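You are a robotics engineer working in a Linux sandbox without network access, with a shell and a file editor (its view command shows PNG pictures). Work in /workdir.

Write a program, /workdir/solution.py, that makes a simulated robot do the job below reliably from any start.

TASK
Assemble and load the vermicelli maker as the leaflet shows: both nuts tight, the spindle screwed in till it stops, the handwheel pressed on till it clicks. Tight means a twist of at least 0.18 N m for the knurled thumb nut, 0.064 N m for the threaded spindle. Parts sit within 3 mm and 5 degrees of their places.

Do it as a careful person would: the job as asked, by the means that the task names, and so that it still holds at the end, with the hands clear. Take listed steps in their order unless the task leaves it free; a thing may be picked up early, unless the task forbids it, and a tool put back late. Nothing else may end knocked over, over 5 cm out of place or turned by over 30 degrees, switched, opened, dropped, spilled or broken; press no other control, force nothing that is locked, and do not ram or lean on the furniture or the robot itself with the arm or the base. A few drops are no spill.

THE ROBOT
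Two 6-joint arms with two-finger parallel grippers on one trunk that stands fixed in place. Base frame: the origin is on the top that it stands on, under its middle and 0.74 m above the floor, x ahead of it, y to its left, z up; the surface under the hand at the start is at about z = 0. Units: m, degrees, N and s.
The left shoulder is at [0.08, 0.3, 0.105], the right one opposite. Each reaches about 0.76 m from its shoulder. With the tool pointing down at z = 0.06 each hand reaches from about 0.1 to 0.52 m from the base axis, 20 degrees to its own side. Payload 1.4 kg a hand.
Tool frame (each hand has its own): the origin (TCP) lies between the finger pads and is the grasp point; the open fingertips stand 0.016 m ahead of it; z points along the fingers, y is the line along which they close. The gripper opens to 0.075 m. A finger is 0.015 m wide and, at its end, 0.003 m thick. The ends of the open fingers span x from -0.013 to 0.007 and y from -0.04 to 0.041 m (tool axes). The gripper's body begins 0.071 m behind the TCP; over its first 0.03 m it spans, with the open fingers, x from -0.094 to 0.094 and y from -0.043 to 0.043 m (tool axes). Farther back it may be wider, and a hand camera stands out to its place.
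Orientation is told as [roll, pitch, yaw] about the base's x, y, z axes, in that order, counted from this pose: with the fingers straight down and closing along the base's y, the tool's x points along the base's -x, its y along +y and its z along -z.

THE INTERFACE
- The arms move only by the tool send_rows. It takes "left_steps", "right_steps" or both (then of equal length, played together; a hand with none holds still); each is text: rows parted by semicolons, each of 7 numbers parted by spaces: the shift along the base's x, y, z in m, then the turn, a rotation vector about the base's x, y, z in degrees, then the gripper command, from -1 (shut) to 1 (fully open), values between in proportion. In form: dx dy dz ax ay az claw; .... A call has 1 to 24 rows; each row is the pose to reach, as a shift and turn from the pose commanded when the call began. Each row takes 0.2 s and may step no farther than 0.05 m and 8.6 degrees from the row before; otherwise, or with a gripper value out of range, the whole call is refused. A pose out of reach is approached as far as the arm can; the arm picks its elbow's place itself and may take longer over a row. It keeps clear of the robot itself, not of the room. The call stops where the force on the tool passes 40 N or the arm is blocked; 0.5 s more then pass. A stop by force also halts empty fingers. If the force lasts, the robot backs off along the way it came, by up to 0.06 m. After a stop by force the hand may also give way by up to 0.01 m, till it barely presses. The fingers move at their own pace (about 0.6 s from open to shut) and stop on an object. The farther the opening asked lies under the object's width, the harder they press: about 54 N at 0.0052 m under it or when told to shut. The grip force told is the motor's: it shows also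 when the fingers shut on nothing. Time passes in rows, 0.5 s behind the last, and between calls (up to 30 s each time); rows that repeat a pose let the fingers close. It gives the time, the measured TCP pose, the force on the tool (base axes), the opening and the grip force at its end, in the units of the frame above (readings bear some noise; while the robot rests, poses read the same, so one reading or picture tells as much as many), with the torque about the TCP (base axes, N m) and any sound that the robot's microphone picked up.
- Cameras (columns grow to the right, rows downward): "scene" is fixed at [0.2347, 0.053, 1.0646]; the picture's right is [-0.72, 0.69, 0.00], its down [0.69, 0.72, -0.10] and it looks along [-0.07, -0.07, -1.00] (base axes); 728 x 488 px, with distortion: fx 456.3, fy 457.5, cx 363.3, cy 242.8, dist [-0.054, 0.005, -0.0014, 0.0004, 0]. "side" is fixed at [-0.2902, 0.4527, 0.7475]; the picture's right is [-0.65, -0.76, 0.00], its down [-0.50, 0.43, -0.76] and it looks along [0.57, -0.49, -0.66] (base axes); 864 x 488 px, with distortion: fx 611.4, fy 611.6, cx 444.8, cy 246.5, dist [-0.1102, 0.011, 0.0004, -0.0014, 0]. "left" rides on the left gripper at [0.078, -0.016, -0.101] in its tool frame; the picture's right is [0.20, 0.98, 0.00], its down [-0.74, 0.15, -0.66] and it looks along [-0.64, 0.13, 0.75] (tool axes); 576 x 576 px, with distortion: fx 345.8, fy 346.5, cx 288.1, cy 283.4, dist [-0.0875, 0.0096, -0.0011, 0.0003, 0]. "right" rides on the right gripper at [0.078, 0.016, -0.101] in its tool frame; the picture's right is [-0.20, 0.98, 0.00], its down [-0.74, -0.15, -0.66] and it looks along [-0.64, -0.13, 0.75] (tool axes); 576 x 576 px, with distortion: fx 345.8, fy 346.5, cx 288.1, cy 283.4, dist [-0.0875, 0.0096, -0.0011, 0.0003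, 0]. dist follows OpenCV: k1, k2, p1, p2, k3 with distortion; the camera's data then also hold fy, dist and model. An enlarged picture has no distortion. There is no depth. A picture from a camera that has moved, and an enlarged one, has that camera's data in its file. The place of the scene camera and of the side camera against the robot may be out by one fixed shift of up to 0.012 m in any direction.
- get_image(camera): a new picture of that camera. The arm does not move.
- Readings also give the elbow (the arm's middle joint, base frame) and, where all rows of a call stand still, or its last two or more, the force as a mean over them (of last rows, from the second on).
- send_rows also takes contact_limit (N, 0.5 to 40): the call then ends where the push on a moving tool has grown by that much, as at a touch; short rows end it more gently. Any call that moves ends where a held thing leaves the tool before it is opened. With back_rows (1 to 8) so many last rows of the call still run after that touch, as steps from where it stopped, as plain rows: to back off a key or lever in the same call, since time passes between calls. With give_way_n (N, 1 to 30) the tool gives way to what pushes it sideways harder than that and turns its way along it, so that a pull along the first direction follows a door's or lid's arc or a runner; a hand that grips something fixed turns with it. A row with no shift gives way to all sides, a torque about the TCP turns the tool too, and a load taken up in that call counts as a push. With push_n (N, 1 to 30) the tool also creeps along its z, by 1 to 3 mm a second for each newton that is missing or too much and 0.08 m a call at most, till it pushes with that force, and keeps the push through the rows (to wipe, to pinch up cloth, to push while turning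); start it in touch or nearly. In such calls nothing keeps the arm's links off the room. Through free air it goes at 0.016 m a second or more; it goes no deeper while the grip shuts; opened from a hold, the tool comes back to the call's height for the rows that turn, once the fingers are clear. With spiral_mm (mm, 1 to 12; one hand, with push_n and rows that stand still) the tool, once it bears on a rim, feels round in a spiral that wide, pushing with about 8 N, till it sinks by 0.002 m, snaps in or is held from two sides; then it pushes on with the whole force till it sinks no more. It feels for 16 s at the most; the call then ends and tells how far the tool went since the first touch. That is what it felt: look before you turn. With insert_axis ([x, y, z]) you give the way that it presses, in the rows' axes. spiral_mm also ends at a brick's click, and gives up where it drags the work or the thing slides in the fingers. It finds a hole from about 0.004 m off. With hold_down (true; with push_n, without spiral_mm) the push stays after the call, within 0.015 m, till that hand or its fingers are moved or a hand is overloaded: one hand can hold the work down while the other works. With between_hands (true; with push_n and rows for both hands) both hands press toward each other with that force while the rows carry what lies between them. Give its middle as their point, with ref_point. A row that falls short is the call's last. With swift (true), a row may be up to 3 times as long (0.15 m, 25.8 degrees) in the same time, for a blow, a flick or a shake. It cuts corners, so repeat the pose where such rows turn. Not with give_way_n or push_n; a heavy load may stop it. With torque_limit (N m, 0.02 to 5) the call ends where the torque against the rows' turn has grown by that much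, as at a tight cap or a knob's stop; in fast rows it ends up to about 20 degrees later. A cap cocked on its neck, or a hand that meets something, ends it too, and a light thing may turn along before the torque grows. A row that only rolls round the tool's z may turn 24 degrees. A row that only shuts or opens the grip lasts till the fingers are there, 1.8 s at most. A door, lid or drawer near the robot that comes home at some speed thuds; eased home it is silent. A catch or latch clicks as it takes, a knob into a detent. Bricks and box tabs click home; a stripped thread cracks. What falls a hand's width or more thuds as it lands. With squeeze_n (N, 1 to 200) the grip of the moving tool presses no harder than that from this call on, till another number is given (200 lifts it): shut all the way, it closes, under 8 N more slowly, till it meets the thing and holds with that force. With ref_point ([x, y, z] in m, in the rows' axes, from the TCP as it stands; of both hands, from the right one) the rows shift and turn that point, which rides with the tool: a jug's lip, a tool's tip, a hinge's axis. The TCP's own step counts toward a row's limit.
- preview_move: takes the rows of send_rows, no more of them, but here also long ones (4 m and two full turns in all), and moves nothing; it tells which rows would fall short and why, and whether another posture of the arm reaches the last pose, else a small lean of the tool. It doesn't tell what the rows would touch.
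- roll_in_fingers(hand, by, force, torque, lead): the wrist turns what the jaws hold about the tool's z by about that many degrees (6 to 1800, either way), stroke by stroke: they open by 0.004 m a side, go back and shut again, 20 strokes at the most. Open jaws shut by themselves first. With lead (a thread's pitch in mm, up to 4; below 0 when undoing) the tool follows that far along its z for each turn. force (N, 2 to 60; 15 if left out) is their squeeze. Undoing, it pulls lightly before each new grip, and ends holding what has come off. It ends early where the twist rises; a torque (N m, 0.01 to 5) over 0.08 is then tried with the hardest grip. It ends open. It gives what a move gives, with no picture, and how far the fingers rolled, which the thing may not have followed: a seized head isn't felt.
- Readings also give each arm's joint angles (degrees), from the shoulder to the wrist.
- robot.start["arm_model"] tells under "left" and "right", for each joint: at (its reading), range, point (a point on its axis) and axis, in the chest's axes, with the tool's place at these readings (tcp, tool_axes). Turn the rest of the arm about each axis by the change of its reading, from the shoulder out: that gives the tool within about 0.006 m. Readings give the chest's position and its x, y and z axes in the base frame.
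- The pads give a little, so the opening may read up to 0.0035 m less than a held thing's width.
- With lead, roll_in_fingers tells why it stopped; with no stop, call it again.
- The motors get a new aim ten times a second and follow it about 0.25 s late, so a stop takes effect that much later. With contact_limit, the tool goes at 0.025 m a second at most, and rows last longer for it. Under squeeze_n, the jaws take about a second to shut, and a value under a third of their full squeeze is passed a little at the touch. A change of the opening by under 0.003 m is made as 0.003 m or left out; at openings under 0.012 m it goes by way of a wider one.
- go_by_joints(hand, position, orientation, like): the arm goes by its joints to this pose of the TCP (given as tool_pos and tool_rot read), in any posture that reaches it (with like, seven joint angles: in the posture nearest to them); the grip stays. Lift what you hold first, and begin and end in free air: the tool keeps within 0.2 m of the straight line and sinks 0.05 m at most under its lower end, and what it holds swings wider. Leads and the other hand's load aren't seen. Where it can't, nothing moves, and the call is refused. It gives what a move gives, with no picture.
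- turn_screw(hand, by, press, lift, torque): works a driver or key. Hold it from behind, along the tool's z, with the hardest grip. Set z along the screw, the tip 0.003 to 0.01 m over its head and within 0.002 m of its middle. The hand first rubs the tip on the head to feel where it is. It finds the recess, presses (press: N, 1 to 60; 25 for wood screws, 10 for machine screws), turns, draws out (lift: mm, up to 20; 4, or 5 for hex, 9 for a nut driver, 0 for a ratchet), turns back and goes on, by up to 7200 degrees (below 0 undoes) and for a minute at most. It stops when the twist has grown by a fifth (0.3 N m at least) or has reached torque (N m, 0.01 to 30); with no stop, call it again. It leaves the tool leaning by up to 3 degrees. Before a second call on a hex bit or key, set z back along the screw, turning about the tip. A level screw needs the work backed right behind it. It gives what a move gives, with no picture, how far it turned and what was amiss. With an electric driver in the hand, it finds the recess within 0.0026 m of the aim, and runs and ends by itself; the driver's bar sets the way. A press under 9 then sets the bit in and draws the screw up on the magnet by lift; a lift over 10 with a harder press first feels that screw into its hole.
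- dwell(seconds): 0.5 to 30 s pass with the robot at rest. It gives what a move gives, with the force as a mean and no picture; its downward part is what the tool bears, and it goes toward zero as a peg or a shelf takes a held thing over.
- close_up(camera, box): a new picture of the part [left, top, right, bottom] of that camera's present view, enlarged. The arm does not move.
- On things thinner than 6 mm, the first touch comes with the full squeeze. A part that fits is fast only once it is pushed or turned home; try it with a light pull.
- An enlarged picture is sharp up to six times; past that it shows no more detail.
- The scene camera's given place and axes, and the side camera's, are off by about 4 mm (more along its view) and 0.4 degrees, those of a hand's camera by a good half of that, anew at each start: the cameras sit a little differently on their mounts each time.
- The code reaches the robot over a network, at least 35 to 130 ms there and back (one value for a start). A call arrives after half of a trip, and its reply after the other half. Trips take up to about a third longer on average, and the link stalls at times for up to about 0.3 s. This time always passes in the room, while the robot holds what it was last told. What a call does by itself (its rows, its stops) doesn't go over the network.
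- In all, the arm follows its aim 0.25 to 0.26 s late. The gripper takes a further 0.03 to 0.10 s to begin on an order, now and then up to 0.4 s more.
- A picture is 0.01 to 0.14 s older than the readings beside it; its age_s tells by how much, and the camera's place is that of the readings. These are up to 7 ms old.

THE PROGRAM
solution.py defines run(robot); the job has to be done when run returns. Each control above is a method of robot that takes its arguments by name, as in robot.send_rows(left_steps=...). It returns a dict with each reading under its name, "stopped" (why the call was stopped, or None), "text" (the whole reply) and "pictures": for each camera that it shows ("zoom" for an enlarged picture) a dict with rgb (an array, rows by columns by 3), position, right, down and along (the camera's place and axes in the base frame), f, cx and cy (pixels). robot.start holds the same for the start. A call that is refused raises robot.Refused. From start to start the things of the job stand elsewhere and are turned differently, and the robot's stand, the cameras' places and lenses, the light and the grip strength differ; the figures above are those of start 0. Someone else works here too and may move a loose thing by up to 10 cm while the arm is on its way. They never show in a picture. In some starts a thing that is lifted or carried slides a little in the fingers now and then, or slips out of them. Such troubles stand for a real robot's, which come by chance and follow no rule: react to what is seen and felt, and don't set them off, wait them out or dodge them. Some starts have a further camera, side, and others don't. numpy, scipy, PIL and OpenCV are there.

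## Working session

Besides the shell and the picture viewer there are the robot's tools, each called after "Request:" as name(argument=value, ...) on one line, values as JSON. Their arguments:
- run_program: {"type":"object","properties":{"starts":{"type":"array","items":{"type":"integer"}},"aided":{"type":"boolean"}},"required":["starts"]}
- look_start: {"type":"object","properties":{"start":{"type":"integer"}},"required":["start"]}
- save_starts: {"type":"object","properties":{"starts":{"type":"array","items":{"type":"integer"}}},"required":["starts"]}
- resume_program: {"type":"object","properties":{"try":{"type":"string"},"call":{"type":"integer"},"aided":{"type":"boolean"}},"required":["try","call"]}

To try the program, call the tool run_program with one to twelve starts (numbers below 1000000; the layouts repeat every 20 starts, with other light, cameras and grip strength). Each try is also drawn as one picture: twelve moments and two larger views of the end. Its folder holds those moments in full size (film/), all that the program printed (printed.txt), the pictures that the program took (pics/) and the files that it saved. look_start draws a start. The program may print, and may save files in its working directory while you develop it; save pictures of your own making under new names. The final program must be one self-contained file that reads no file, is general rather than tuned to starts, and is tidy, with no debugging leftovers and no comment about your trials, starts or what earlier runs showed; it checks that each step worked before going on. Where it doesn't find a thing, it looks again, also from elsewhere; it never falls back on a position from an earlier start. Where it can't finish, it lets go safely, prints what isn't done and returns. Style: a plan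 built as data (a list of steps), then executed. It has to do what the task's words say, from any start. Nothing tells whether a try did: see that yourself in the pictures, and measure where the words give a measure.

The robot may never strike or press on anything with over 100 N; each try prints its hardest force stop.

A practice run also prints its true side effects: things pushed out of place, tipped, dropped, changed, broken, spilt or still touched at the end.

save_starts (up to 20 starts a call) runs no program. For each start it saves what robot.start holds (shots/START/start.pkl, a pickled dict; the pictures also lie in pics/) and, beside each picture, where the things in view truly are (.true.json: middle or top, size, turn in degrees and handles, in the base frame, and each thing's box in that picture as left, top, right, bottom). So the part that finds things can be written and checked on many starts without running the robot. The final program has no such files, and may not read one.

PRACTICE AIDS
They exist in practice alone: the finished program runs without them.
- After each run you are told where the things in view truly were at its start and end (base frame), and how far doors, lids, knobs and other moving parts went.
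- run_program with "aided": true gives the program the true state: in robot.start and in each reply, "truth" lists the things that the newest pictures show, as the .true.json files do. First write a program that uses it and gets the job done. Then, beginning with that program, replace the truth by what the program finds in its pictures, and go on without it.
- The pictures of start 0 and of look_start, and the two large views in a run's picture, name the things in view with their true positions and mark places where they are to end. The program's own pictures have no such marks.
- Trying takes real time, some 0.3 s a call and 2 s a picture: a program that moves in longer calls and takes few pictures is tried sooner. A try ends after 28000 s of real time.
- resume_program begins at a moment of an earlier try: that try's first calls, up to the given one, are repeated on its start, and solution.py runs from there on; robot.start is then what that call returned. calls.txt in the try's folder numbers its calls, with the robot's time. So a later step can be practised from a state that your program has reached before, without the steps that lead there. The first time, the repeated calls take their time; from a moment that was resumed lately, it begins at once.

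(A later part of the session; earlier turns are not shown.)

```bash
cd /workdir/work; cat p8_find.py
```

```text
# ---------------------------------------------------------------- finding things

AREA = np.array([[0.0, -0.72], [0.76, 0.72]])
TABLE_COLOUR = np.array([0.483, 0.64, 0.562], np.float32)
COLOURS = {
    "green": ((125, 0.13, 0.22), (175, 0.42, 2.0)),
    "blue": ((195, 0.25, 0.15), (235, 1.0, 2.0)),
    "red": ((-10, 0.42, 0.2), (18, 1.0, 2.0)),
    "pink": ((-40, 0.25, 0.25), (-8, 0.8, 2.0)),
    "tan": ((20, 0.12, 0.15), (62, 1.0, 2.0)),
    "white": ((-60, 0.0, 0.55), (300, 0.14, 2.0)),
    "dark": ((-60, 0.0, 0.0), (300, 1.0, 0.42)),
}


@dataclass
class Look:
    """How a thing shows from above: a colour that fills a share of a patch (m) round its middle.

    tipped are its tilts where it lies over a board's edge, fallen those in which it may lie otherwise than upright.
    """
    colour: str
    patch: float
    share: float
    tipped: tuple = ()
    fallen: tuple = ()
    yaws: range = None
    rolls: bool = False


LOOKS = {
    "stand": Look("blue", 0.1, 0.4, yaws=range(0, 180, 4)),
    "board": Look("tan", 0.2, 0.55, yaws=range(0, 180, 3)),
    "leaflet": Look("not green", 0.1, 0.8, yaws=range(-30, 31, 2)),
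    "crossbar": Look("blue", 0.06, 0.12, (), (90, 180, 270), yaws=range(0, 180, 4)),
    "handwheel": Look("dark", 0.07, 0.15, (10,), (150,)),
    "piston": Look("red", 0.04, 0.25, (15,), (135, 180)),
    "dough": Look("white", 0.03, 0.4, (14,), (90,), rolls=True),
    "spindle": Look("not green", 0.03, 0.2, (), (84,)),
    "barrel": Look("not green", 0.04, 0.1, (14,), (90,)),
    "die": Look("tan", 0.04, 0.4, (13,), (90, 180)),
    "nut": Look("tan", 0.02, 0.3, (14, 32, 50), (90, 180)),
}


def attitudes(kind, tilts):
    """The turns of a thing that is tilted by these angles, in all directions."""
    turns = []
    for by in tilts:
        count = int(np.pi * SHAPES[kind].high[2] * np.sin(np.radians(by)) / 0.008 + 8) if by % 180 else 1
        turns += [rot([0, 0, yaw]) @ rot([0, by, 0]) for yaw in LOOKS[kind].yaws or np.arange(count) * 360 / count]
    return turns


def lying_on(shape, R, spot):
    """The pose of a turned shape that rests on a level spot."""
    height = -((np.vstack(shape.corners) - shape.middle) @ R[2]).min()
    return pose(spot + height * UP - R @ shape.middle, R)


def resting(shape, R, view, pixel, floor):
    """The pose of a turned shape that rests on a floor and has its middle at a pixel."""
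    T = lying_on(shape, R, floor * UP)
    middle = apply(T, shape.middle)
    return shifted(T, view.on_level(pixel, middle[2]) - middle)


class TopView(View):
    """One camera's pictures of the table, joined and redrawn as if it looked straight down."""

    PIXEL = 0.00125

    def __init__(self, views):
        eye, size = views[0].eye, tuple(int(n) for n in (AREA[1] - AREA[0])[::-1] / self.PIXEL)
        cx, cy = (AREA[1] - eye[:2])[::-1] / self.PIXEL
        super().__init__(dict(rgb=np.zeros((size[1], size[0], 3)), f=eye[2] / self.PIXEL, cx=cx, cy=cy),
                         pose(eye, np.array([[0, -1, 0], [-1, 0, 0], [0, 0, -1]])))
        self.covered = np.zeros(size[::-1], bool)
        grid = np.dstack([*np.meshgrid(np.arange(size[0]), np.arange(size[1])), np.ones(size[::-1])])
        rays = (grid - [cx, cy, 0]).reshape(-1, 3) * [1, 1, self.f] @ self.T[:3, :3].T
        for view in views:
            pixels, depth = view.project(eye + rays)
            seen = (view.inside(pixels, 1) & (depth > 0)).reshape(size[::-1])
            self.rgb[seen] = view.sample(pixels.reshape(*seen.shape, 2), 0.5)[seen]
            self.covered |= seen
        smooth = self.blurred(1.2)
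        hue, saturation, _ = np.moveaxis(cv2.cvtColor(smooth / 255, cv2.COLOR_RGB2HSV), 2, 0)
        greenish = (np.abs(hue - 140) < 45) & (saturation > 0.15)
        table = np.median(smooth[greenish], axis=0) if greenish.any() else 255 * TABLE_COLOUR
        self.hsv = cv2.cvtColor(smooth * (TABLE_COLOUR / table), cv2.COLOR_RGB2HSV)
        self.hsv[..., 0] = wrap(self.hsv[..., 0] - 120) + 120

    def edges(self, image, ignored):
        """The image's edge maps, spread a little, without the ignored pixels."""
        inner = cv2.erode(self.covered.astype(np.uint8), disc(3)) & ~ignored
        return np.array([cv2.GaussianBlur(cv2.dilate(m, None), (0, 0), 0.8) for m in edge_maps(image) * inner])

    def coloured(self, name):
        inside = cv2.inRange(self.hsv, *map(np.float32, COLOURS[name.split()[-1]])) > 0
        return (inside != name.startswith("not")) & self.covered

    def share(self, mask, patch):
        return cv2.blur(mask.astype(np.float32), (int(patch / self.PIXEL) | 1,) * 2)

    def silhouette(self, placed, margin=0.0):
        """The pixels that placed shapes cover."""
        mask = np.zeros(self.covered.shape, np.uint8)
        for shape, T in placed:
            for piece in shape.corners:
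                pixels, depth = self.project(apply(T, piece))
                if depth.min() > 0.02:
                    cv2.fillConvexPoly(mask, cv2.convexHull(np.rint(pixels).astype(np.int32)), 1)
        return cv2.distanceTransform(1 - mask, cv2.DIST_L2, 3) * self.PIXEL <= margin

    def candidates(self, kind, edges, taken, count, fallen=False):
        """The poses, outside the taken pixels, at which a thing's outline lies best on the edges."""
        shape, look = SHAPES[kind], LOOKS[kind]
        turns = attitudes(kind, (0, *look.tipped) + (look.fallen if fallen or look.rolls else ()))
        allowed = (self.share(self.coloured(look.colour), look.patch) >= look.share) & self.covered & ~taken
        cell, floor = int(0.1 * self.f), 0.005 if kind in GRIPS else 0.0
        edges = np.pad(edges, ((0, 0), (cell, cell), (cell, cell)))
        best, which = np.zeros(allowed.shape, np.float32), np.zeros(allowed.shape, int)
        for top, left in itertools.product(*(range(0, n, cell) for n in allowed.shape)):
            rows, columns = np.nonzero(allowed[top:top + cell, left:left + cell])
            if not len(rows):
                continue
            low, size = np.array([left + columns.min(), top + rows.min()]), np.array([np.ptp(columns), np.ptp(rows)]) + 1
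            box = slice(low[1], low[1] + size[1]), slice(low[0], low[0] + size[0])
            for k, R in enumerate(turns):
                outline = Outline(shape, resting(shape, R, self, low + size // 2, floor), self, spacing=4.0)
                total = np.zeros(size[::-1], np.float32)
                for (u, v), way in zip(np.rint(outline.pixels).astype(int) - size // 2 + cell, direction_bins(outline.normals)):
                    total += edges[way, v:v + size[1], u:u + size[0]]
                total /= len(outline.pixels) + 8
                which[box][total > best[box]] = k
                best[box] = np.maximum(best[box], total)
        best[~allowed], found = 0, []
        while len(found) < count and best.max() > 0.3:
            v, u = np.unravel_index(np.argmax(best), best.shape)
            found.append(resting(shape, turns[which[v, u]], self, (u, v), floor))
            if DBG.get('verbose'): print('     cand', kind, round(float(best[v, u]), 2), mm(Thing(kind, shape, found[-1]).middle), round(tilt(found[-1]))) #dbg
            cv2.circle(best, (int(u), int(v)), int(0.6 * np.max(shape.high - shape.low) / self.PIXEL), 0, -1)
        return found

    def table_end(self):
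        """The y of the table's left end, if the view shows it."""
        table = cv2.morphologyEx(self.coloured("green").astype(np.uint8), cv2.MORPH_OPEN, np.ones((9, 9))) > 0
        beyond = self.covered & ~self.coloured("pink")
        ends = [u for v, u in enumerate(np.argmax(table, axis=1)) if u > 12 and beyond[v, u - 12]]
        if len(ends) > 80 and np.percentile(ends, 10) > np.percentile(ends, 40) - 12:
            return self.on_level((np.percentile(ends, 25), 0), 0.0)[1]
        return None

    def over_table(self):
        table = np.zeros(self.covered.shape, np.uint8)
        green = cv2.morphologyEx(self.coloured("green").astype(np.uint8), cv2.MORPH_OPEN, disc(7))
        if green.any():
            cv2.fillConvexPoly(table, cv2.convexHull(cv2.findNonZero(green)), 1)
        return table > 0

    def cloth(self, taken):
        """The pixels of cloths on the table: pink or yellow patches, outside the taken pixels, that are bigger than a part."""
        cloth, table = np.zeros_like(taken), self.over_table()
        for colour in ("pink", "tan"):
            mask = cv2.morphologyEx(self.coloured(colour).astype(np.uint8), cv2.MORPH_CLOSE, disc(2)) & table & ~taken
            _, labels, sizes, _ = cv2.connectedComponentsWithStats(cv2.morphologyEx(mask, cv2.MORPH_OPEN, disc(8)))
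            cloth |= (sizes[labels, cv2.CC_STAT_AREA] * self.PIXEL ** 2 > 0.004) & (labels > 0)
        return cv2.morphologyEx(cloth.astype(np.uint8), cv2.MORPH_CLOSE, disc(14)) > 0

    def mounds(self, mask):
        """A shape that heaps up over the masked pixels."""
        depth, shape = cv2.distanceTransform(mask.astype(np.uint8), cv2.DIST_L2, 5), Cloth()
        while depth.max() * self.PIXEL > 0.016:
            v, u = np.unravel_index(np.argmax(depth), depth.shape)
            radius, at = 1000 * self.PIXEL * depth[v, u], 1000 * self.on_level((u, v), 0.01)[:2]
            shape.tube(0, 0.5 * radius, radius, at=at).tube(0, 1.1 * radius, 0.6 * radius, at=at)
            cv2.circle(depth, (int(u), int(v)), int(1.1 * depth[v, u]), 0, -1)
        return shape


def disc(radius):
    return cv2.getStructuringElement(cv2.MORPH_ELLIPSE, (2 * radius + 1,) * 2)


def merit(part):
    return part.score - 0.2 * (tilt(part.T) > 70 and not LOOKS[part.kind].rolls)


def among(part, others, within):
    return any(t.kind == part.kind and np.linalg.norm(t.middle - part.middle) < within for t in others)


def identify(kind, guess, view, blockers, supports):
    """The attitude and pose, near a guess, in which a part fits a picture best."""
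    shape, look = SHAPES[kind], LOOKS[kind]
    middle = apply(guess, shape.middle)
    ways = np.array([rot([0, 0, yaw])[:, 0] for yaw in range(0, 360, 15)])
    raised = supports.distance([*middle[:2], 0.005] + (shape.high[0] + 0.003) * ways) < 0
    pixel, floor = view.project(middle)[0][0], 0.008 * raised.mean()

    def best(turns):
        guesses = [resting(shape, R, view, pixel, floor) for R in turns]
        found = [fit(shape, T, [view], stiffness((0.01, 0.01, 0.004), 6), blockers, 0.008, coarse=2) for T in guesses]
        return max(found, key=lambda f: f.score - 0.04 * (4 < tilt(f.T) < 70))

    def like_guess(by):
        turns = attitudes(kind, [by])
        return sorted(turns, key=lambda R: angle(R[:, 2], guess[:3, 2]))[:None if abs(tilt(guess) - by) > 20 and len(turns) < 17 else 4]

    if look.yaws:
        flat = rot([0, 0, heading(guess[:3, 1]) - 90])
        families = [[flat @ rot([dip, 0, 0]) @ rot([0, by, 0]) for dip in (-7, 0, 7)] for by in (0, *look.fallen)]
    else:
        downhill = unit(-(raised - raised.mean()) @ ways)
        families = [[np.eye(3)] + [rot(by * np.cross(UP, downhill)) for by in look.tipped if downhill.any()]]
        families += [like_guess(by) for by in look.fallen]
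    found = [best(turns) for turns in families]
    if DBG.get('verbose'): print('     id', [(round(tilt(f.T)), round(f.score, 2), round(f.evidence)) for f in found]) #dbg
    return max(found, key=lambda f: f.count * f.score ** 3 * (1.0 if f is found[0] else 0.8))


def grounded(shape, T, eye, supports):
    """A pose moved along the line of sight until the shape rests on its supports."""
    ray, points = unit(T[:3, 3] - eye), skin([1000 * piece for piece in shape.corners], 3)
    T = shifted(T, -0.015 * ray)
    for _ in range(6):
        T = shifted(T, ray * np.clip(supports.distance(apply(T, points)).min(), -0.01, 0.02))
    return T


class Survey:
    """Finds the stand, the furnishings and the loose parts, with the scene camera first and then from the hands."""

    def __init__(self, cell):
        self.cell = cell
        self.mapped, self.disproved = False, []

    def missing(self):
        """The kinds of parts that are neither mounted, held nor known to lie somewhere."""
        cell = self.cell
        known = [*cell.loose.values(), *cell.mounted.values(), *(arm.load for arm in cell.arms if arm.load)]
        needed = {step.part: step.kind for step in PLAN}.values()
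        return list((Counter(needed) - Counter(thing.kind for thing in known)).elements())

    def scene_view(self):
        cell = self.cell
        for arm in cell.arms:
            cell.tuck(arm)
        grid = [(x, y, 0) for x in np.linspace(0.05, 0.62, 12) for y in np.linspace(-0.55, 0.55, 22)]
        return [cell.scene.whole()] + cell.scene.tiles(np.array(grid))

    def hand_looks(self, arms=None, near=None):
        """Bring the hands' cameras over one stretch of the table after another, first of all near a place."""
        cell = self.cell
        looks = [(arm, (x, -arm.mirror * y), (0, -20, 20)) for x, y in ((0.36, 0.42), (0.38, 0.2), (0.42, 0.0), (0.22, 0.08), (0.22, 0.45))
                 for arm in arms or cell.arms]
        if near is not None:
            arm = min(cell.arms, key=lambda a: np.linalg.norm(a.chain.base - near))
            inward = near[:2] + 0.08 * unit((arm.chain.base - near)[:2])
            looks[:0] = [(arm, near[:2], (0, -20, 20)), (arm, inward, (0, -20, 20)), (arm, near[:2], (-50, -35)), (arm, near[:2], (50, 35))]
        for arm, target, swings in looks:
            cell.tuck(cell.other(arm))
            obstacles = cell.obstacles(arm)
            options = cell.viewpoints(arm, np.append(target, 0), (0.34, 0.3), (58, 50, 68), swings)
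            q = next((q for q, _ in options if arm.clearance(q, obstacles) > 0.03), None)
            if q is not None:
                arm.grip(FULL_OPENING)
                arm.travel(q)
                yield arm.eye

    def begin(self):
        """Get to know the table and the arms' errors."""
        cell = self.cell
        for arm in cell.arms:
            arm.glide(turned(shifted(arm.T, 0.07 * UP), [0, -20, 0]))
        views = self.scene_view()
        self.find_furnishings(TopView(views), cell.scene)
        if cell.stand is None:
            for eye in self.hand_looks():
                self.find_furnishings(TopView([eye.whole()]), eye)
                if cell.stand is not None:
                    break
            else:
                raise Trouble("the stand can't be found")
        for view in views:
            view.T = cell.scene.T
        self.study(TopView(views), cell.scene)
        for arm in cell.arms:
            cell.calibrate(arm)
            cell.tuck(arm)
        for eye in self.hand_looks(cell.arms[:1]) if "wall" not in cell.fixed else ():
            self.study(TopView([eye.whole()]), eye)
            if "wall" in cell.fixed:
                break

    def look_over(self):
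        """Look for all that is missing with the scene camera."""
        self.study(TopView(self.scene_view()), self.cell.scene)

    def search(self, kind, near):
        """Look from the hands until a part of this kind is plainly seen; else keep the likeliest one."""
        cell, doubtful = self.cell, []
        for eye in self.hand_looks(near=near):
            self.study(TopView([eye.whole()]), eye)
            doubtful += [cell.loose.pop(part.name) for part in cell.lying(kind) if part.score < 0.66]
            if cell.lying(kind):
                return
        if doubtful:
            cell.add_loose(max(doubtful, key=merit))

    def review(self):
        """Forget the loose parts that the scene camera shows to have gone. Gives whether there were any."""
        cell, count = self.cell, len(self.cell.loose)
        for part in [part for part in cell.loose.values() if part.eye is cell.scene]:
            hidden = cell.hands(cell.scene) + cell.things(without=[part], with_cloth=False)
            if Group(hidden).hides(around(part.middle, part.radius) + part.radius * UP, cell.scene.T[:3, 3], 0.01).mean() > 0.25:
                continue
            view = cell.scene.zoom(around(part.middle, part.radius + 0.015))
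            found = fit(part.shape, part.T, [view], stiffness(0.004, 3.0), hidden, 0.008)
            log('  review', part.name, round(found.score, 2), round(part.score, 2), found.count, dd(found.T, part.T)) #dbg
            if found.count > 30 and found.score < 0.7 * part.score:
                del cell.loose[part.name]
        return len(cell.loose) < count

    def find_stand(self):
        """Find the stand anew, wherever it may have been moved to."""
        cell = self.cell
        top = TopView(self.scene_view())
        robot = top.silhouette(cell.hands(cell.scene), 0.01)
        guesses = [turned(T, [0, 0, 180 * (T[:3, 0] @ cell.stand[:3, 0] < 0)])
                   for T in top.candidates("stand", top.edges(top.rgb, robot), robot, 2)]
        prior = stiffness((0.01, 0.01, 0.001), (0.1, 0.1, 3))
        found = max((fit(cell.assembly(), T, [top], prior, cell.hands(cell.scene)) for T in [cell.stand, *guesses]), key=lambda f: f.score)
        log('  stand', round(found.score, 2), dd(found.T, cell.stand)) #dbg
        if found.score > 0.45:
            cell.stand = found.T

    def find_furnishings(self, top, eye):
        """The stand, the boards and the leaflet. Their sizes also tell how high the scene camera is."""
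        cell = self.cell
        robot, beyond = top.silhouette(cell.hands(eye), 0.01), cv2.erode(top.over_table().astype(np.uint8), disc(6)) == 0
        table = View(dict(rgb=np.dstack([60 * top.coloured("green")] * 3), f=top.f, cx=top.centre[0], cy=top.centre[1]), top.T)
        placed = {}
        for kind, view, count in (("stand", top, 1), ("board", top, 2), ("leaflet", table, 1)):
            taken = robot | top.silhouette([(SHAPES[name.split()[-1]], f.T) for name, f in placed.items()])
            for k, guess in enumerate(top.candidates(kind, top.edges(view.rgb, beyond), taken, count)):
                options = [(kind, guess)] + [("rack", turned(guess, [0, 0, yaw])) for yaw in (0, 180) if kind == "board"]
                fits = [(name, fit(SHAPES[name], T, [view], stiffness((0.01, 0.01, 0.008), (0.1, 0.1, 3)), cell.hands(eye)))
                        for name, T in options]
                name, found = max(fits, key=lambda o: o[1].evidence)
                log('  found', name, round(found.score, 2), mm(found.T[:3, 3]), round(heading(found.T[:3, 0]), 1)) #dbg
                if found.score > (0.4 if kind == "leaflet" else 0.55):
                    placed[name if kind != "board" else f"{k} {name}"] = found
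        heights = [f.T[2, 3] for name, f in placed.items() if name != "leaflet"]
        if heights and eye is cell.scene:
            eye.T = shifted(eye.T, -np.mean(heights) * UP)
        for name, found in placed.items():
            T = pose([*top.on_level(top.project(found.T[:3, 3])[0][0], np.mean(heights or [0]))[:2], 0],
                     rot([0, 0, heading(found.T[:3, 0])]))
            if name == "stand":
                cell.stand = turned(T, [0, 0, 180 * (T[0, 0] < 0)])
            else:
                cell.fixed.setdefault(name, Thing(name, SHAPES[name.split()[-1]], T))

    def study(self, top, eye):
        """Take from a top view the table's end, the cloths and the missing parts."""
        cell = self.cell
        end = top.table_end() if "wall" not in cell.fixed else None
        if end is not None:
            wall = Shape().block((-900, 0, 0), (1200, 300, 900), edges=False)
            cell.fixed["wall"] = Thing("wall", wall, pose([0, end - 0.02, 0]))
        boards = top.silhouette([(t.shape, t.T) for t in cell.fixed.values() if t.kind in ("board", "rack")])
        rims = cv2.morphologyEx(boards.astype(np.uint8), cv2.MORPH_GRADIENT, disc(3)) > 0
        tall = [t for t in cell.fixed.values() if t.kind in ("mast", "leaflet", "plate")] + list(cell.loose.values())
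        taken = top.silhouette(cell.hands(eye), 0.01) | top.silhouette([(t.shape, t.T) for t in tall], 0.002)
        stand = top.silhouette([(SHAPES["stand"], cell.stand)] + [(p.shape, cell.stand @ p.T) for p in cell.mounted.values()])
        cloth = top.cloth(taken | stand | boards | rims)
        fresh = top.mounds(cloth & ~np.asarray(self.mapped))
        if fresh.tubes:
            cell.fixed[f"{len(cell.fixed)} cloth"] = Thing("cloth", fresh, np.eye(4))
        self.mapped = self.mapped | (top.covered & ~taken)
        taken |= (cv2.erode(cloth.astype(np.uint8), disc(6)) > 0) | ~top.over_table()
        seat = top.silhouette([(Shape().tube(40, 165, 40), cell.stand)])
        self.find_parts(top, eye, top.edges(top.rgb, rims), taken | seat, stand)

    def find_parts(self, top, eye, edges, taken, stand):
        """Search for the parts as they usually lie, then as if fallen over. Each find hides its pixels from the rest."""
        cell, examined, options = self.cell, [], []
        for (fallen, need), kind in itertools.product(((False, 0.72), (False, 0.5), (True, 0.4)), LOOKS):
            count = self.missing().count(kind)
            if not count:
                continue
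            guesses = top.candidates(kind, edges, taken | (stand & (kind == "crossbar")), count + 2, fallen)
            if kind == "spindle":
                guesses[:0] = [t.T @ pose(np.array([*HOLDER, 8]) / 1000) for t in cell.fixed.values() if t.kind == "rack"]
            for part in (Thing(kind, SHAPES[kind], guess) for guess in guesses):
                if sum(p.kind == kind and merit(p) > 0.8 and p.name == kind for p in options) < count and not among(part, examined, 0.006):
                    examined.append(Thing(kind, part.shape, part.T))
                    if self.examine(part, eye) and (merit(part) > 0.8 or not among(part, self.disproved, 0.015)):
                        options.append(part)
            for part in sorted(options, key=merit, reverse=True):
                if part.name == kind and merit(part) > need and self.accept(part):
                    taken = taken | top.silhouette([(part.shape, part.T)], 0.001)

    def examine(self, part, eye):
        """Take a close look at a guessed part. Gives whether it could lie there."""
        cell = self.cell
        supports, blockers = cell.supports(), cell.hands(eye) + cell.things(with_cloth=False)
        view = eye.zoom(around(part.middle, part.radius + 0.012))
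        found = identify(part.kind, part.T, view, blockers, supports)
        in_holder = part.kind == "spindle" and tilt(found.T) < 20
        part.eye = eye
        part.T, part.score = found.T if in_holder else grounded(part.shape, found.T, view.eye, supports), found.score
        log('  option', part.kind, round(found.score, 2), found.count, mm(part.middle), round(tilt(part.T)), mm(part.T[2, 3] - found.T[2, 3])); keep('id' + part.kind, part.shape, found.T, [view], blockers) #dbg
        return found.count > 25 and abs(part.T[2, 3] - found.T[2, 3]) < 0.015 and part.middle[2] < 0.02 + part.radius

    def accept(self, part):
        cell = self.cell
        outline = apply(part.T, part.shape.edges(UP, 0.004)[0])
        free = all(t.shape.distance(apply(inv(t.T), [part.middle]))[0] > 0.005 and np.linalg.norm(t.middle - part.middle) > 0.024
                   and t.shape.distance(apply(inv(t.T), outline)).min() > -0.0025 for t in cell.loose.values())
        if free and part.kind in self.missing():
            cell.add_loose(part)
        return part.name in cell.loose
```

```bash
cd /workdir/work; cat p3_parts.py p6_arm.py p7_cell.py
```

```text
# ---------------------------------------------------------------- the gripper

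FINGER = ([(5, 16, 3), (-7, 16, 3), (8, -14, 9), (-31, -14, 9)],
          [(8, -14, 9), (-31, -14, 9), (11, -54, 25), (11, -64, 25), (-57, -36, 19), (-57, -64, 25)],
          [(-57, -36, 19), (-57, -64, 25), (-75, -46, 23), (-94, -51, 25), (-94, -64, 25)])
PAD = np.array([-0.0015, 0.0, 0.009])
FULL_OPENING = 0.075


def hand_pieces(gap, mirror):
    """Fingers (x, z and thickness at each corner), body, wrist and camera as convex pieces (mm, tool frame)."""
    fingers = [[(x, side * (gap / 2 + k * thick), z) for x, z, thick in piece for k in (0, 1)]
               for side in (-1, 1) for piece in FINGER]
    motor = [(-44 + 31 * np.cos(t), 31 * np.sin(t), z) for t in np.arange(8) * np.pi / 4 for z in (-84, -200)]
    stalk = [(x, mirror * y + dy, z + dz) for x, y, z in ((-16, 4, -114), (80, 16, -110)) for dy in (-5, 5) for dz in (-5, 5)]
    return fingers + [box_corners((-92, -43, -84), (6, 43, -62)), box_corners((-92, -16, -106), (-70, 16, -84)), motor,
                      stalk, box_corners((72, mirror * 18 - 14, -126), (100, mirror * 18 + 14, -96))]


@functools.lru_cache(None)
def hand_shape(gap, mirror, with_camera):
    shape = Shape()
    for piece in hand_pieces(gap, mirror)[:None if with_camera else -2]:
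        shape.hull(piece)
    return shape


@functools.lru_cache(None)
def hand_skin(gap, mirror, spacing):
    return skin(hand_pieces(gap, mirror), spacing)


def fingertip_allowance(points):
    """How much nearer to things than the rest of the hand its points may come."""
    return 0.006 * np.clip(1 + points[:, 2] / 0.025, 0, 1)


def fingertip_edges():
    """The outline of the open fingers as their own camera sees it."""
    shape = Shape()
    for side in (-1, 1):
        inner = [(7.0, 37.5, 16.3), (-5.6, 37.5, 16.0), (-29.7, 37.9, -14)]
        outer = [(7.0, 39.7, 16.3), (7.0, 45.0, -12), (9.0, 51.7, -33)]
        for a, b in [inner[:2], inner[1:], outer[:2], outer[1:]]:
            shape.line(np.multiply(a, (1, side, 1)), np.multiply(b, (1, side, 1)))
    return shape


# ---------------------------------------------------------------- the things of the job (mm, origin under the middle)

POST = 58
HOLDER = (-5, -75)


def stand_shape():
    shape = Shape().block((-59.4, -84.4, 0), (59.4, 84.4, 12.5)).tube(40, 50, 35.9, 20.8).tube(50, 56, 35.9, 29)
    for z, r in ((56, 35.9), (56, 29), (50, 29), (50, 20.8), (40, 20.8), (40, 35.9)):
        shape.ring(z, r)
    for side in (-1, 1):
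        at = (0, side * POST)
        shape.tube(12, 141, 7, at=at).limb(50, 141, 7, at).ring(141, 7, at)
        shape.tube(141, 162, 4, at=at).limb(141, 162, 4, at).ring(163, 3, at)
        shape.block((-13, min(side * 33, side * 72), 40), (13, max(side * 33, side * 72), 50), edges=False)
    return shape


def board_shape():
    return Shape().block((-129.7, -112.2, 0), (129.7, 112.2, 8))


def rack_shape():
    """The board with the spindle's holder and the crossbar's rests."""
    shape = board_shape().round(8, 38, 17.8, 6.6, HOLDER)
    return shape.block((65, 28.5, 8), (115, 35.5, 16)).block((65, -35.5, 8), (115, -28.5, 16))


def leaflet_shape():
    sheet = [(0, -212, 0), (0, 212, 0), (153, 212, 265), (153, -212, 265)]
    shape = Shape().hull(sheet + [(193, -212, 0), (193, 212, 0)])
    for k in range(4):
        shape.line(sheet[k - 1], sheet[k])
    return shape


SHAPES = {
    "stand": stand_shape(),
    "stud": Shape().tube(141, 162, 3.8).limb(151.5, 162, 3.8).ring(163, 3),
    "board": board_shape(),
    "rack": rack_shape(),
    "leaflet": leaflet_shape(),
    "die": Shape().tube(0, 18, 28.5, 25.5).tube(0, 4, 28.2).limb(2, 18, 28.5)
                  .ring(18, 28.5).ring(18, 25.5).ring(4, 25.5).ring(0, 27.5),
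    "barrel": Shape().round(0, 68, 25, 22.3).ring(0, 22.3),
    "dough": Shape().tube(3, 55, 21).tube(0, 58, 18).limb(3, 55, 21).ring(58, 18).ring(0, 18).ring(55, 21).ring(3, 21),
    "piston": Shape().round(1.5, 9, 21.4).tube(0, 9, 19.9).ring(0, 19.9).round(9, 23, 7.5),
    "crossbar": Shape().block((-14, -75, 0), (14, 75, 10)).round(10, 16, 12.5, 6.5)
                       .ring(10, 4.8, (0, POST)).ring(10, 4.8, (0, -POST)),
    "nut": Shape().tube(5, 16, 14, 4.2).limb(5, 16, 14.3).ring(5, 14).ring(16, 14).ring(16, 4.2)
                  .round(0, 5, 9).ring(0, 4.2),
    "spindle": Shape().round(0, 10, 4.7).round(10, 64, 5.8).round(64, 80.3, 12.7).round(80.3, 91, 4.9)
                      .tube(91, 94, 3.3).ring(94, 3.3),
    "handwheel": Shape().hoop(5, 37, 4.75).tube(0, 26, 11.1).limb(10, 26, 11.1).ring(26, 10.9),
}


@dataclass
class Grip:
    """A way to hold a part: how high over its foot the pads sit, how wide it is there and the usual leans (m, degrees, N)."""
    pads: float
    width: float
    leans: tuple = ()
    squeeze: float = 200.0
    sideways: tuple = (0.0,)
    spins: tuple = tuple(range(-180, 180, 15))

    @property
    def light(self):
        return self.squeeze < 10

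    def tool(self, spin, lean, sideways=0.0):
        """The tool's pose in the part's frame."""
        R = leaning(spin, lean)
        return pose(self.pads * UP + R[:, 1] * sideways - R @ PAD, R)

    def opening(self, more):
        return min(max(self.width + more, 0.014), FULL_OPENING)


GRIPS = {
    "die": [Grip(0.0155, 0.003, (0, 5, 10), sideways=(-0.027, 0.027)), Grip(0.009, 0.057)],
    "barrel": [Grip(0.052, 0.050, (10, 15, 20, 25)), Grip(0.038, 0.050)],
    "dough": [Grip(0.046, 0.042, (10, 20, 30, 40), squeeze=4.0), Grip(0.033, 0.042, squeeze=4.0)],
    "piston": [Grip(0.0195, 0.015, (10, 15, 20, 25, 30)), Grip(0.005, 0.043)],
    "crossbar": [Grip(0.011, 0.028, (15, 20, 25, 30, 35), spins=(-90, 90))],
    "nut": [Grip(0.0125, 0.028, (10, 15, 20, 25, 30)), Grip(0.0105, 0.028)],
    "spindle": [Grip(0.0738, 0.026, (25, 30, 35, 40))],
    "handwheel": [Grip(0.020, 0.022, (30, 35, 40, 45, 50))],
}
REVERSIBLE = {"barrel", "dough"}


# ---------------------------------------------------------------- cameras and arms

class Trouble(Exception):
    """Something did not work out; the step may be tried again."""


class Eye:
    """One camera: T is where it is believed to be, stand where it last saw the stand."""

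    def __init__(self, robot, name):
        picture = robot.start["pictures"][name]
        self.robot, self.name, self.first = robot, name, View(picture)
        self.T, self.stand = self.first.T, None
        self.radial = np.zeros(2) if picture.get("dist") is None else np.array(picture["dist"][:2])

    def whole(self):
        return View(self.robot.get_image(camera=self.name)["pictures"][self.name], self.T)

    def pixels(self, points, T=None):
        """Where points are in the camera's plain picture, now or from another pose."""
        local = apply(inv(self.T if T is None else T), points)
        flat = np.clip(local[:, :2] / np.maximum(local[:, 2:], 0.02), -1.3, 1.3)
        r2 = np.sum(flat ** 2, axis=1, keepdims=True)
        return self.first.centre + self.first.f * flat * (1 + self.radial[0] * r2 + self.radial[1] * r2 ** 2)

    def enlarged(self, low, high):
        size = self.first.size
        low, high = np.clip(low, 0, size), np.clip(high, 0, size)
        span = size * max(((high - low) / size).max(), 1 / 6)
        low = np.clip((low + high - span) / 2, 0, size - span)
        box = [int(v) for v in (*low, *(low + span))]
        return View(self.robot.close_up(camera=self.name, box=box)["pictures"]["zoom"], self.T)

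    def zoom(self, points):
        """An enlarged picture that covers the points, as far as the camera sees them."""
        pixels = self.pixels(points)
        return self.enlarged(pixels.min(axis=0), pixels.max(axis=0))

    def tiles(self, points):
        """Enlarged pictures of those ninths of the view that hold any of the points."""
        ninth = self.first.size / 3
        cells = {tuple(cell) for cell in (self.pixels(points) // ninth).astype(int) if 0 <= cell.min() and cell.max() < 3}
        return [self.enlarged((np.array(cell) - 0.1) * ninth, (np.array(cell) + 1.1) * ninth) for cell in sorted(cells)]


def around(centre, reach):
    """Points on a ball."""
    ways = box_corners((-1, -1, -1), (1, 1, 1)) / np.sqrt(3)
    return centre + reach * np.vstack([ways, np.eye(3), -np.eye(3)])


class Arm:
    """One arm. Its methods take and give true poses; the path is laid out in joint readings."""

    STICTION = np.array([0.4, 0.5, -0.5, 0.7, 0.6, 0.5])
    ROOMY, BERTH = 0.028, 16

    def __init__(self, cell, side):
        self.cell, self.side, self.mirror = cell, side, 1 if side == "right" else -1
        self.chain = Chain(cell.robot.start, side)
        self.errors = Errors(self.chain)
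        self.eye = Eye(cell.robot, side)
        self.load, self.held, self.opening = None, None, FULL_OPENING
        self.mount, self.barred = np.eye(4), []
        self.update(cell.robot.start)
        self.aim = self.q
        self.calibrate_mount()
        self.update(cell.robot.start)

    def update(self, reading):
        angles = Rotation.from_euler("xyz", reading[self.side + "_tool_rot"], degrees=True)
        self.read = pose(reading[self.side + "_tool_pos"], angles.as_matrix() @ TOOL_DOWN)
        self.q = self.chain.solve(self.read, np.array(reading[self.side + "_joint angles"])[Chain.JOINTS])[0]
        self.T = self.errors.true(self.q)
        self.eye.T = self.T @ self.mount
        self.gap = float(reading[self.side + "_finger_gap"])
        self.reading = reading

    def calibrate_mount(self):
        """Find where the camera truly sits from its view of the open fingertips."""
        view = self.eye.first
        self.mount = view.T = inv(self.read) @ view.T
        found = fit(fingertip_edges(), np.eye(4), [view], stiffness(0.003, 0.2), search=0.006)
        if found.score > 0.5 and self.gap > FULL_OPENING - 0.001:
            self.mount = inv(found.T) @ self.mount

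    # ------------------------------------------------ the space that it takes up

    def body(self, q=None, with_camera=True, berth=0):
        """Hand and links as placed shapes, the links with a berth (mm) round them."""
        q = self.q if q is None else q
        joints = self.chain.links(q)[1]
        links = [(Shape().tube(-30 - berth, 1000 * np.linalg.norm(b - a) + 30 + berth, 38 + berth), upright(a, b - a))
                 for a, b in zip(joints[1:4], joints[2:5])]
        return [(hand_shape(round(self.gap * 1000), self.mirror, with_camera), self.errors.true(q))] + links

    def distances(self, q, obstacles, gap=None, spacing=10, loaded=True):
        """How far the points of hand, forearm and load are from the obstacles; fingertips may come nearer."""
        T, joints = self.errors.true(q), self.chain.links(q)[1]
        hand = hand_skin(round((self.gap if gap is None else gap) * 1000), self.mirror, spacing)
        links = np.vstack([np.linspace(joints[2], joints[3], 10), np.linspace(joints[3], joints[4], 4)])
        links = (links[:, None] + around(0, 0.04)).reshape(-1, 3)
        points, allowance = [apply(T, hand), links], [fingertip_allowance(hand), np.zeros(len(links))]
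        if loaded and self.load:
            points.append(apply(T @ self.held, self.load.shape.edges(UP, 0.008)[0]))
            allowance.append(np.full(len(points[-1]), 0.003))
        spread = apply(T, hand_skin(75, self.mirror, spacing))
        own = np.minimum(from_segment(spread, joints[1], joints[2]) - 0.044,
                         from_segment(spread, joints[0] - 0.06 * UP, joints[0] + 0.02 * UP) - 0.058).clip(None, FAR)
        own -= FAR * any(np.abs(q - barred).max() < 5 for barred in self.barred)
        return np.concatenate([obstacles.distance(np.vstack(points)) + np.concatenate(allowance), own])

    def clearance(self, q, obstacles, **how):
        return float(self.distances(q, obstacles, **how).min())

    def reach(self, T, seed=None):
        """Joint readings for a true pose, or None."""
        q, margin = self.errors.joints(T, seed)
        return q if margin > 3.0 else None

    def reach_all(self, poses):
        """Joint readings for each of some neighbouring poses, or None."""
        joints = []
        for T in poses:
            joints.append(self.reach(T, joints[0] if joints else None))
            if joints[-1] is None:
                return None
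        return joints

    # ------------------------------------------------ paths

    def paced(self, corners, pace):
        """Rows along a joint path; pace is the share of the greatest step, for all or for each leg."""
        rows = []
        for a, b, share in zip(corners, corners[1:], np.broadcast_to(pace, len(corners) - 1)):
            poses = [self.chain.forward(q) for q in np.linspace(a, b, 7)]
            steps = np.array([difference(n, m) for m, n in zip(poses, poses[1:])])
            need = 6 * max(np.linalg.norm(steps[:, :3], axis=1).max() / 0.04, np.linalg.norm(steps[:, 3:], axis=1).max() / 7.5)
            rows += list(np.linspace(a, b, int(need / share) + 2)[1:])
        return rows

    def line(self, goal, count=None, start=None):
        """Joint readings along the straight way to a true pose."""
        path = [self.aim if start is None else start]
        origin = self.errors.true(path[0])
        step = difference(goal, origin)
        count = count or int(max(np.linalg.norm(step[:3]) / 0.01, np.linalg.norm(step[3:]) / 4)) + 1
        for k in range(1, count + 1):
            q, margin = self.errors.joints(between(origin, goal, k / count), path[-1])
            if margin < 1.5:
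                raise Trouble(f"the {self.side} hand can't reach that far")
            path.append(q)
        return path[1:]

    def way_out(self, q, obstacles):
        """Short steps from a tight spot into free room."""
        path = [q]
        ways = [unit([np.cos(t), np.sin(t), 0.3]) for t in np.arange(8) * np.pi / 4] + [UP]
        while len(path) < 20 and self.clearance(path[-1], obstacles) < self.ROOMY:
            T = self.errors.true(path[-1])
            outward = np.cross(unit(np.append((T[:3, 3] - self.chain.base)[:2], 0)), UP)
            options = [self.errors.joints(turned(shifted(T, 0.012 * way), lean * outward), path[-1])
                       for way in ways for lean in (0, 3)]
            options = [n for n, margin in options if margin > min(3.0, self.chain.margin(path[-1]))]
            if not options:
                break
            path.append(min(options, key=lambda n: np.exp(-self.distances(n, obstacles) / 0.006).sum()))
        return path

    def detour(self, start, goal, free):
        """The corners of a free way between two postures, from two random trees that grow toward each other."""
        random, trees = np.random.default_rng(0), ([[start]], [[goal]])

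        def grow(tree, aim):
            way = min(tree, key=lambda w: np.abs(w[-1] - aim) @ (3, 3, 2, 1, 1, 0.7))
            rows = list(itertools.takewhile(free, self.paced([way[-1], aim], 0.5)))
            tree += [way + [q] for q in rows[::-5]]
            return way + rows[-1:]

        for k in range(250):
            first = grow(trees[k % 2], random.uniform(np.minimum(start, goal) - 30, np.maximum(start, goal) + 30))
            second = grow(trees[1 - k % 2], first[-1])
            if np.allclose(first[-1], second[-1]):
                corners, way = (first + second[-2::-1])[::1 - 2 * (k % 2)], [start]
                while len(corners) > 1:
                    far = next((n for n in range(len(corners) - 1, 1, -1) if all(map(free, self.paced([corners[0], corners[n]], 0.5)))), 1)
                    corners, way = corners[far:], way + [corners[far]]
                return way
        return None

    def route(self, goal, obstacles):
        """Rows that lead to the goal's joint readings, clear of the obstacles."""
        out, back = self.way_out(self.aim, obstacles), self.way_out(goal, obstacles)[::-1]
        a, b, lift = out[-1], back[0], np.array([0, -10, 0, 3, 0, 0])
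        margin = min(3.0, self.chain.margin(a) - 0.1, self.chain.margin(b) - 0.1)
        plain = [[a, b]] + [[a, *via, b] for k in (1, 2, 3) for via in ([(a + b) / 2 + k * lift], [a + k * lift, b + k * lift])]
        for room in (0.02, 0.012):
            need = min(room, self.clearance(a, obstacles) - 0.002, self.clearance(b, obstacles) - 0.002)

            def free(q):
                return self.chain.margin(q) > margin and self.clearance(q, obstacles) > need

            way = next((way for way in plain if all(map(free, self.paced(way, 0.5)))), None) or self.detour(a, b, free)
            log('  route', self.side, room, way and len(way), mm(need)) if not way or len(way) > 2 else None #dbg
            if way:
                pace = [0.45] * (len(out) - 1) + [0.55 if self.load else 0.8] * (len(way) - 1) + [0.45] * (len(back) - 1)
                return self.paced(out + way[1:-1] + back, pace)
        raise Trouble(f"no free way for the {self.side} arm")

    # ------------------------------------------------ moving

    def play(self, path, openings, options):
        origin = self.chain.forward(self.aim)
        rows = [[*difference(self.chain.forward(q), origin), 2 * opening / FULL_OPENING - 1] for q, opening in zip(path, openings)]
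        text = ";".join(" ".join(f"{value:.5f}" for value in row) for row in rows)
        try:
            reply = self.cell.note(self.cell.robot.send_rows(**{self.side + "_steps": text}, **options))
        except self.cell.robot.Refused as refusal:
            raise Trouble(f"the robot refused a move: {refusal}")
        self.aim, self.opening = path[-1], openings[-1]
        if reply["stopped"] or "out of reach" in reply["text"]:
            row = re.search(r"row (\d+)", reply["text"])
            if "left the tool" in reply["text"]:
                self.load = None
            elif row:
                self.barred.append(path[min(int(row[1]), len(path)) - 1])
            self.aim = self.q
            raise Trouble(f"the {self.side} arm was stopped: {reply['stopped'] or 'out of reach'}")

    def follow(self, path, openings=None, **options):
        """Play rows of joint readings."""
        if not options.get("swift"):
            path = self.paced([self.aim, *path], 1.08)
        openings = [self.opening] * len(path) if openings is None else openings
        for first in range(0, len(path), 24):
            self.play(path[first:first + 24], openings[first:first + 24], options)

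    def travel(self, goal):
        if goal is None:
            raise Trouble(f"the {self.side} hand can't get there")
        if np.abs(goal - self.aim).max() > 0.5:
            self.follow(self.route(goal, self.cell.obstacles(self)))

    def glide(self, goal):
        self.follow(self.line(goal))

    def trembling(self, path, first, last):
        """The path with a small to and fro in every joint, which keeps the joints from sticking."""
        sizes = np.linspace(first, last, len(path))
        return [q + self.STICTION * size * (-1) ** k for k, (q, size) in enumerate(zip(path, sizes))] + [path[-1]]

    def ease(self, path, size=1.4):
        """Follow a short path slowly and come to rest at its end."""
        self.follow(self.trembling(path, size, size)[:-1] + self.trembling([path[-1]] * 7, size, 0.6)[len(path) % 2:])

    def pressing(self, path, force):
        """The path with aims that make the held part's foot, or the fingertips, press down with a force."""
        foot = self.held[:3, 3] if self.load else PAD
        return [self.chain.bearing(q, apply(self.chain.forward(q), foot), -f * UP)
                for q, f in zip(path, np.broadcast_to(force, len(path)))]

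    def settle(self, goal, within=0.001):
        """Come to rest on a true pose in free air."""
        for _ in range(3):
            way = self.line(goal)
            self.follow(way + self.trembling([way[-1]] * 16, 1.9, 0.6))
            self.aim = self.aim + 0.7 * (self.q - self.aim)
            if np.linalg.norm(self.T[:3, 3] - goal[:3, 3]) < within:
                break

    def draw_back(self, by):
        """Draw the hand back along its fingers, unless that brings it nearer to something."""
        obstacles, path = self.cell.obstacles(self), self.line(self.T @ pose([0, 0, -by]), 6, self.q)
        if self.clearance(path[-1], obstacles) > min(self.clearance(self.q, obstacles), 0.02) - 0.001:
            self.follow(path)

    def back_off(self):
        """Relax and leave a tight spot."""
        self.follow(self.paced([self.aim] + self.way_out(self.q, self.cell.obstacles(self)), 0.3))

    def grip(self, opening, **options):
        self.follow([self.aim] * 2, openings=[opening] * 2, **options)


# ---------------------------------------------------------------- the workplace

class Thing:
    def __init__(self, name, shape, T):
        self.name, self.shape, self.T = name, shape, T
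        self.kind, self.score, self.eye = name.split()[-1], 0.0, None

    @property
    def middle(self):
        return apply(self.T, self.shape.middle)

    @property
    def radius(self):
        return float(np.max(self.shape.high - self.shape.low) / 2 * 1.2)


class Cell:
    """The robot and what is known of the things round it. Mounted parts are placed in the stand's frame."""

    def __init__(self, robot):
        self.robot, self.clicks, self.last_arm = robot, 0, None
        self.arms = [Arm(self, "left"), Arm(self, "right")]
        self.scene = Eye(robot, "scene")
        self.stand, self.mounted, self.loose, self.fixed = None, {}, {}, {}
        self.fixed["table"] = Thing("table", Shape().block((-900, -900, -100), (1200, 900, 0), edges=False), np.eye(4))
        self.fixed["mast"] = Thing("mast", Shape().tube(0, 600, 50), np.eye(4))
        for arm in self.arms:
            plate = Shape().block((-38, -102, 0), (38, 102, 10), edges=False)
            self.fixed[arm.side + " plate"] = Thing("plate", plate, pose([*arm.chain.base[:2], 0]))

    def note(self, reading):
        self.clicks += bool(re.search("heard:.*(click|snap)", reading["text"]))
        for arm in self.arms:
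            arm.update(reading)
        return reading

    def other(self, arm):
        return self.arms[arm is self.arms[0]]

    def assembly(self, without=()):
        parts = [(part.shape, part.T) for part in self.mounted.values() if part not in without]
        return Group([(SHAPES["stand"], np.eye(4))] + parts)

    def lying(self, kind):
        return [part for part in self.loose.values() if part.kind == kind]

    def things(self, without=(), with_cloth=True):
        placed = [(t.shape, t.T) for t in (*self.fixed.values(), *self.loose.values())
                  if t not in without and (with_cloth or t.kind not in ("cloth", "table", "wall"))]
        return placed + ([] if self.stand is None else [(self.assembly(without), self.stand)])

    def obstacles(self, arm, without=(), with_arm=True):
        other = self.other(arm)
        load = [(other.load.shape, other.T @ other.held)] if other.load else []
        return Group(self.things(without) + (other.body(berth=Arm.BERTH) + load if with_arm else []))

    def hands(self, eye, without=None):
        """What of the robot and its loads can hide things from a camera."""
        loads = [(arm.load.shape, arm.T @ arm.held) for arm in self.arms if arm.load and arm.load is not without]
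        return loads + [piece for arm in self.arms for piece in arm.body(with_camera=arm.eye is not eye)]

    def supports(self):
        """What parts may lie on."""
        level = [(t.shape, t.T) for t in self.fixed.values() if t.kind in ("table", "board", "rack", "plate")]
        return Group(level + [(SHAPES["stand"], self.stand)])

    def add_loose(self, part):
        part.name = next(name for k in itertools.count() if (name := f"{k} {part.kind}") not in self.loose)
        self.loose[part.name] = part

    def forget(self, part):
        self.loose = {name: other for name, other in self.loose.items() if other is not part}

    def free_spots(self, arm):
        """Level places with room round them, within an arm's easy reach; the best first."""
        everything, supports, spots = self.obstacles(arm, with_arm=False), self.supports(), []
        disk = np.array([r * rot([0, 0, yaw])[:, 0] for yaw in range(0, 360, 30) for r in (0.02, 0.04)])
        for x, y in itertools.product(np.arange(0.18, 0.5, 0.02), np.arange(-0.2, 0.21, 0.02)):
            at = np.array([x, arm.chain.base[1] + y, 0.03])
            floors = at[2] - supports.distance(at + disk)
            if np.ptp(floors) < 0.001 and everything.distance(at + disk).min() > 0.018:
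                room = np.mean(everything.distance(at + 2.5 * disk) > 0.018)
                spots.append((room - 2 * abs(np.linalg.norm((at - arm.chain.base)[:2]) - 0.3), np.append(at[:2], floors[0])))
        best = []
        for _, spot in sorted(spots, key=lambda s: -s[0]):
            if all(np.linalg.norm(spot - other) > 0.07 for other in best):
                best.append(spot)
        return best[:4]

    def tuck(self, arm):
        """Fold the arm away, out of the scene camera's view of the work."""
        arm.travel(np.array([-25.0 if arm.side == "left" else -45.0, -50, 110, 70, 90, 0]))

    # ------------------------------------------------ looking

    def viewpoints(self, arm, target, distances, elevations, swings=range(-75, 76, 15)):
        """Reachable joint readings from which the arm's camera has the target in clear view."""
        home = heading(arm.chain.base - target)
        glances = [(12, 0), (24, 0), (20, 22), (20, -22), (34, 0)]
        for distance, elevation, side, (below, past) in itertools.product(distances, elevations, swings, glances):
            camera = target + distance * (rot([0, 0, home + side]) @ rot([0, -elevation, 0]))[:, 0]
            R = leaning(home + side + past + 180, 90 - elevation - below)
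            q = arm.reach(pose(camera - R @ arm.mount[:3, 3], R))
            if q is not None:
                yield q, camera

    def see_stand(self, eye, views, search=0.0, loose=(0.004, 0.5, 2.0), without=()):
        """Fit the assembly, without the parts whose places are in doubt, in a camera's pictures."""
        shift, lean, turn = loose
        prior = stiffness(shift, (lean, lean, turn))
        guess, assembly = self.stand if eye.stand is None else eye.stand, self.assembly(without)
        blockers = self.hands(eye) + [(t.shape, t.T) for t in self.loose.values()] + [(p.shape, guess @ p.T) for p in without]
        found = fit(assembly, guess, views, prior, blockers, search)
        return fit(assembly, found.T, views, prior, blockers, coarse=2) if search else found

    def stand_corners(self):
        height = max([0.165] + [corners_of(p.shape, p.T)[:, 2].max() for p in self.mounted.values()])
        return apply(self.stand, np.vstack([box_corners((-0.07, -0.095, 0), (0.07, 0.095, 0.01)),
                                            box_corners((-0.02, -0.08, 0.1), (0.02, 0.08, height + 0.01))]))

    def calibrate(self, arm):
        """Learn the arm's errors from its camera's views of the stand."""
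        sightings, target = [], apply(self.stand, [0, 0, 0.07])
        for distance, elevation, side in ((0.33, 40, 0), (0.28, 50, -45), (0.24, 55, 0), (0.28, 50, 45), (0.3, 25, 45),
                                          (0.24, 35, 10), (0.3, 25, -40)):
            obstacles = self.obstacles(arm)
            options = self.viewpoints(arm, target, [distance], [elevation, elevation - 8], [side, 0.7 * side, 0.4 * side])
            q = next((q for q, _ in options if arm.clearance(q, obstacles) > 0.03), None)
            if q is None:
                continue
            arm.travel(q)
            arm.eye.stand = None
            rough = len(sightings) < 2
            view = arm.eye.whole() if rough else arm.eye.zoom(self.stand_corners())
            found = self.see_stand(arm.eye, [view], 0.045 if rough else 0.012, (0.02, 4.0, 4.0))
            if found.score > 0.5:
                sightings.append((arm.q, self.stand @ inv(found.T) @ arm.T))
                arm.errors = arm.errors.fitted(sightings)
                arm.update(arm.reading)
        arm.eye.stand = None
        if len(sightings) < 3:
            raise Trouble(f"the {arm.side} camera did not see the stand")
```

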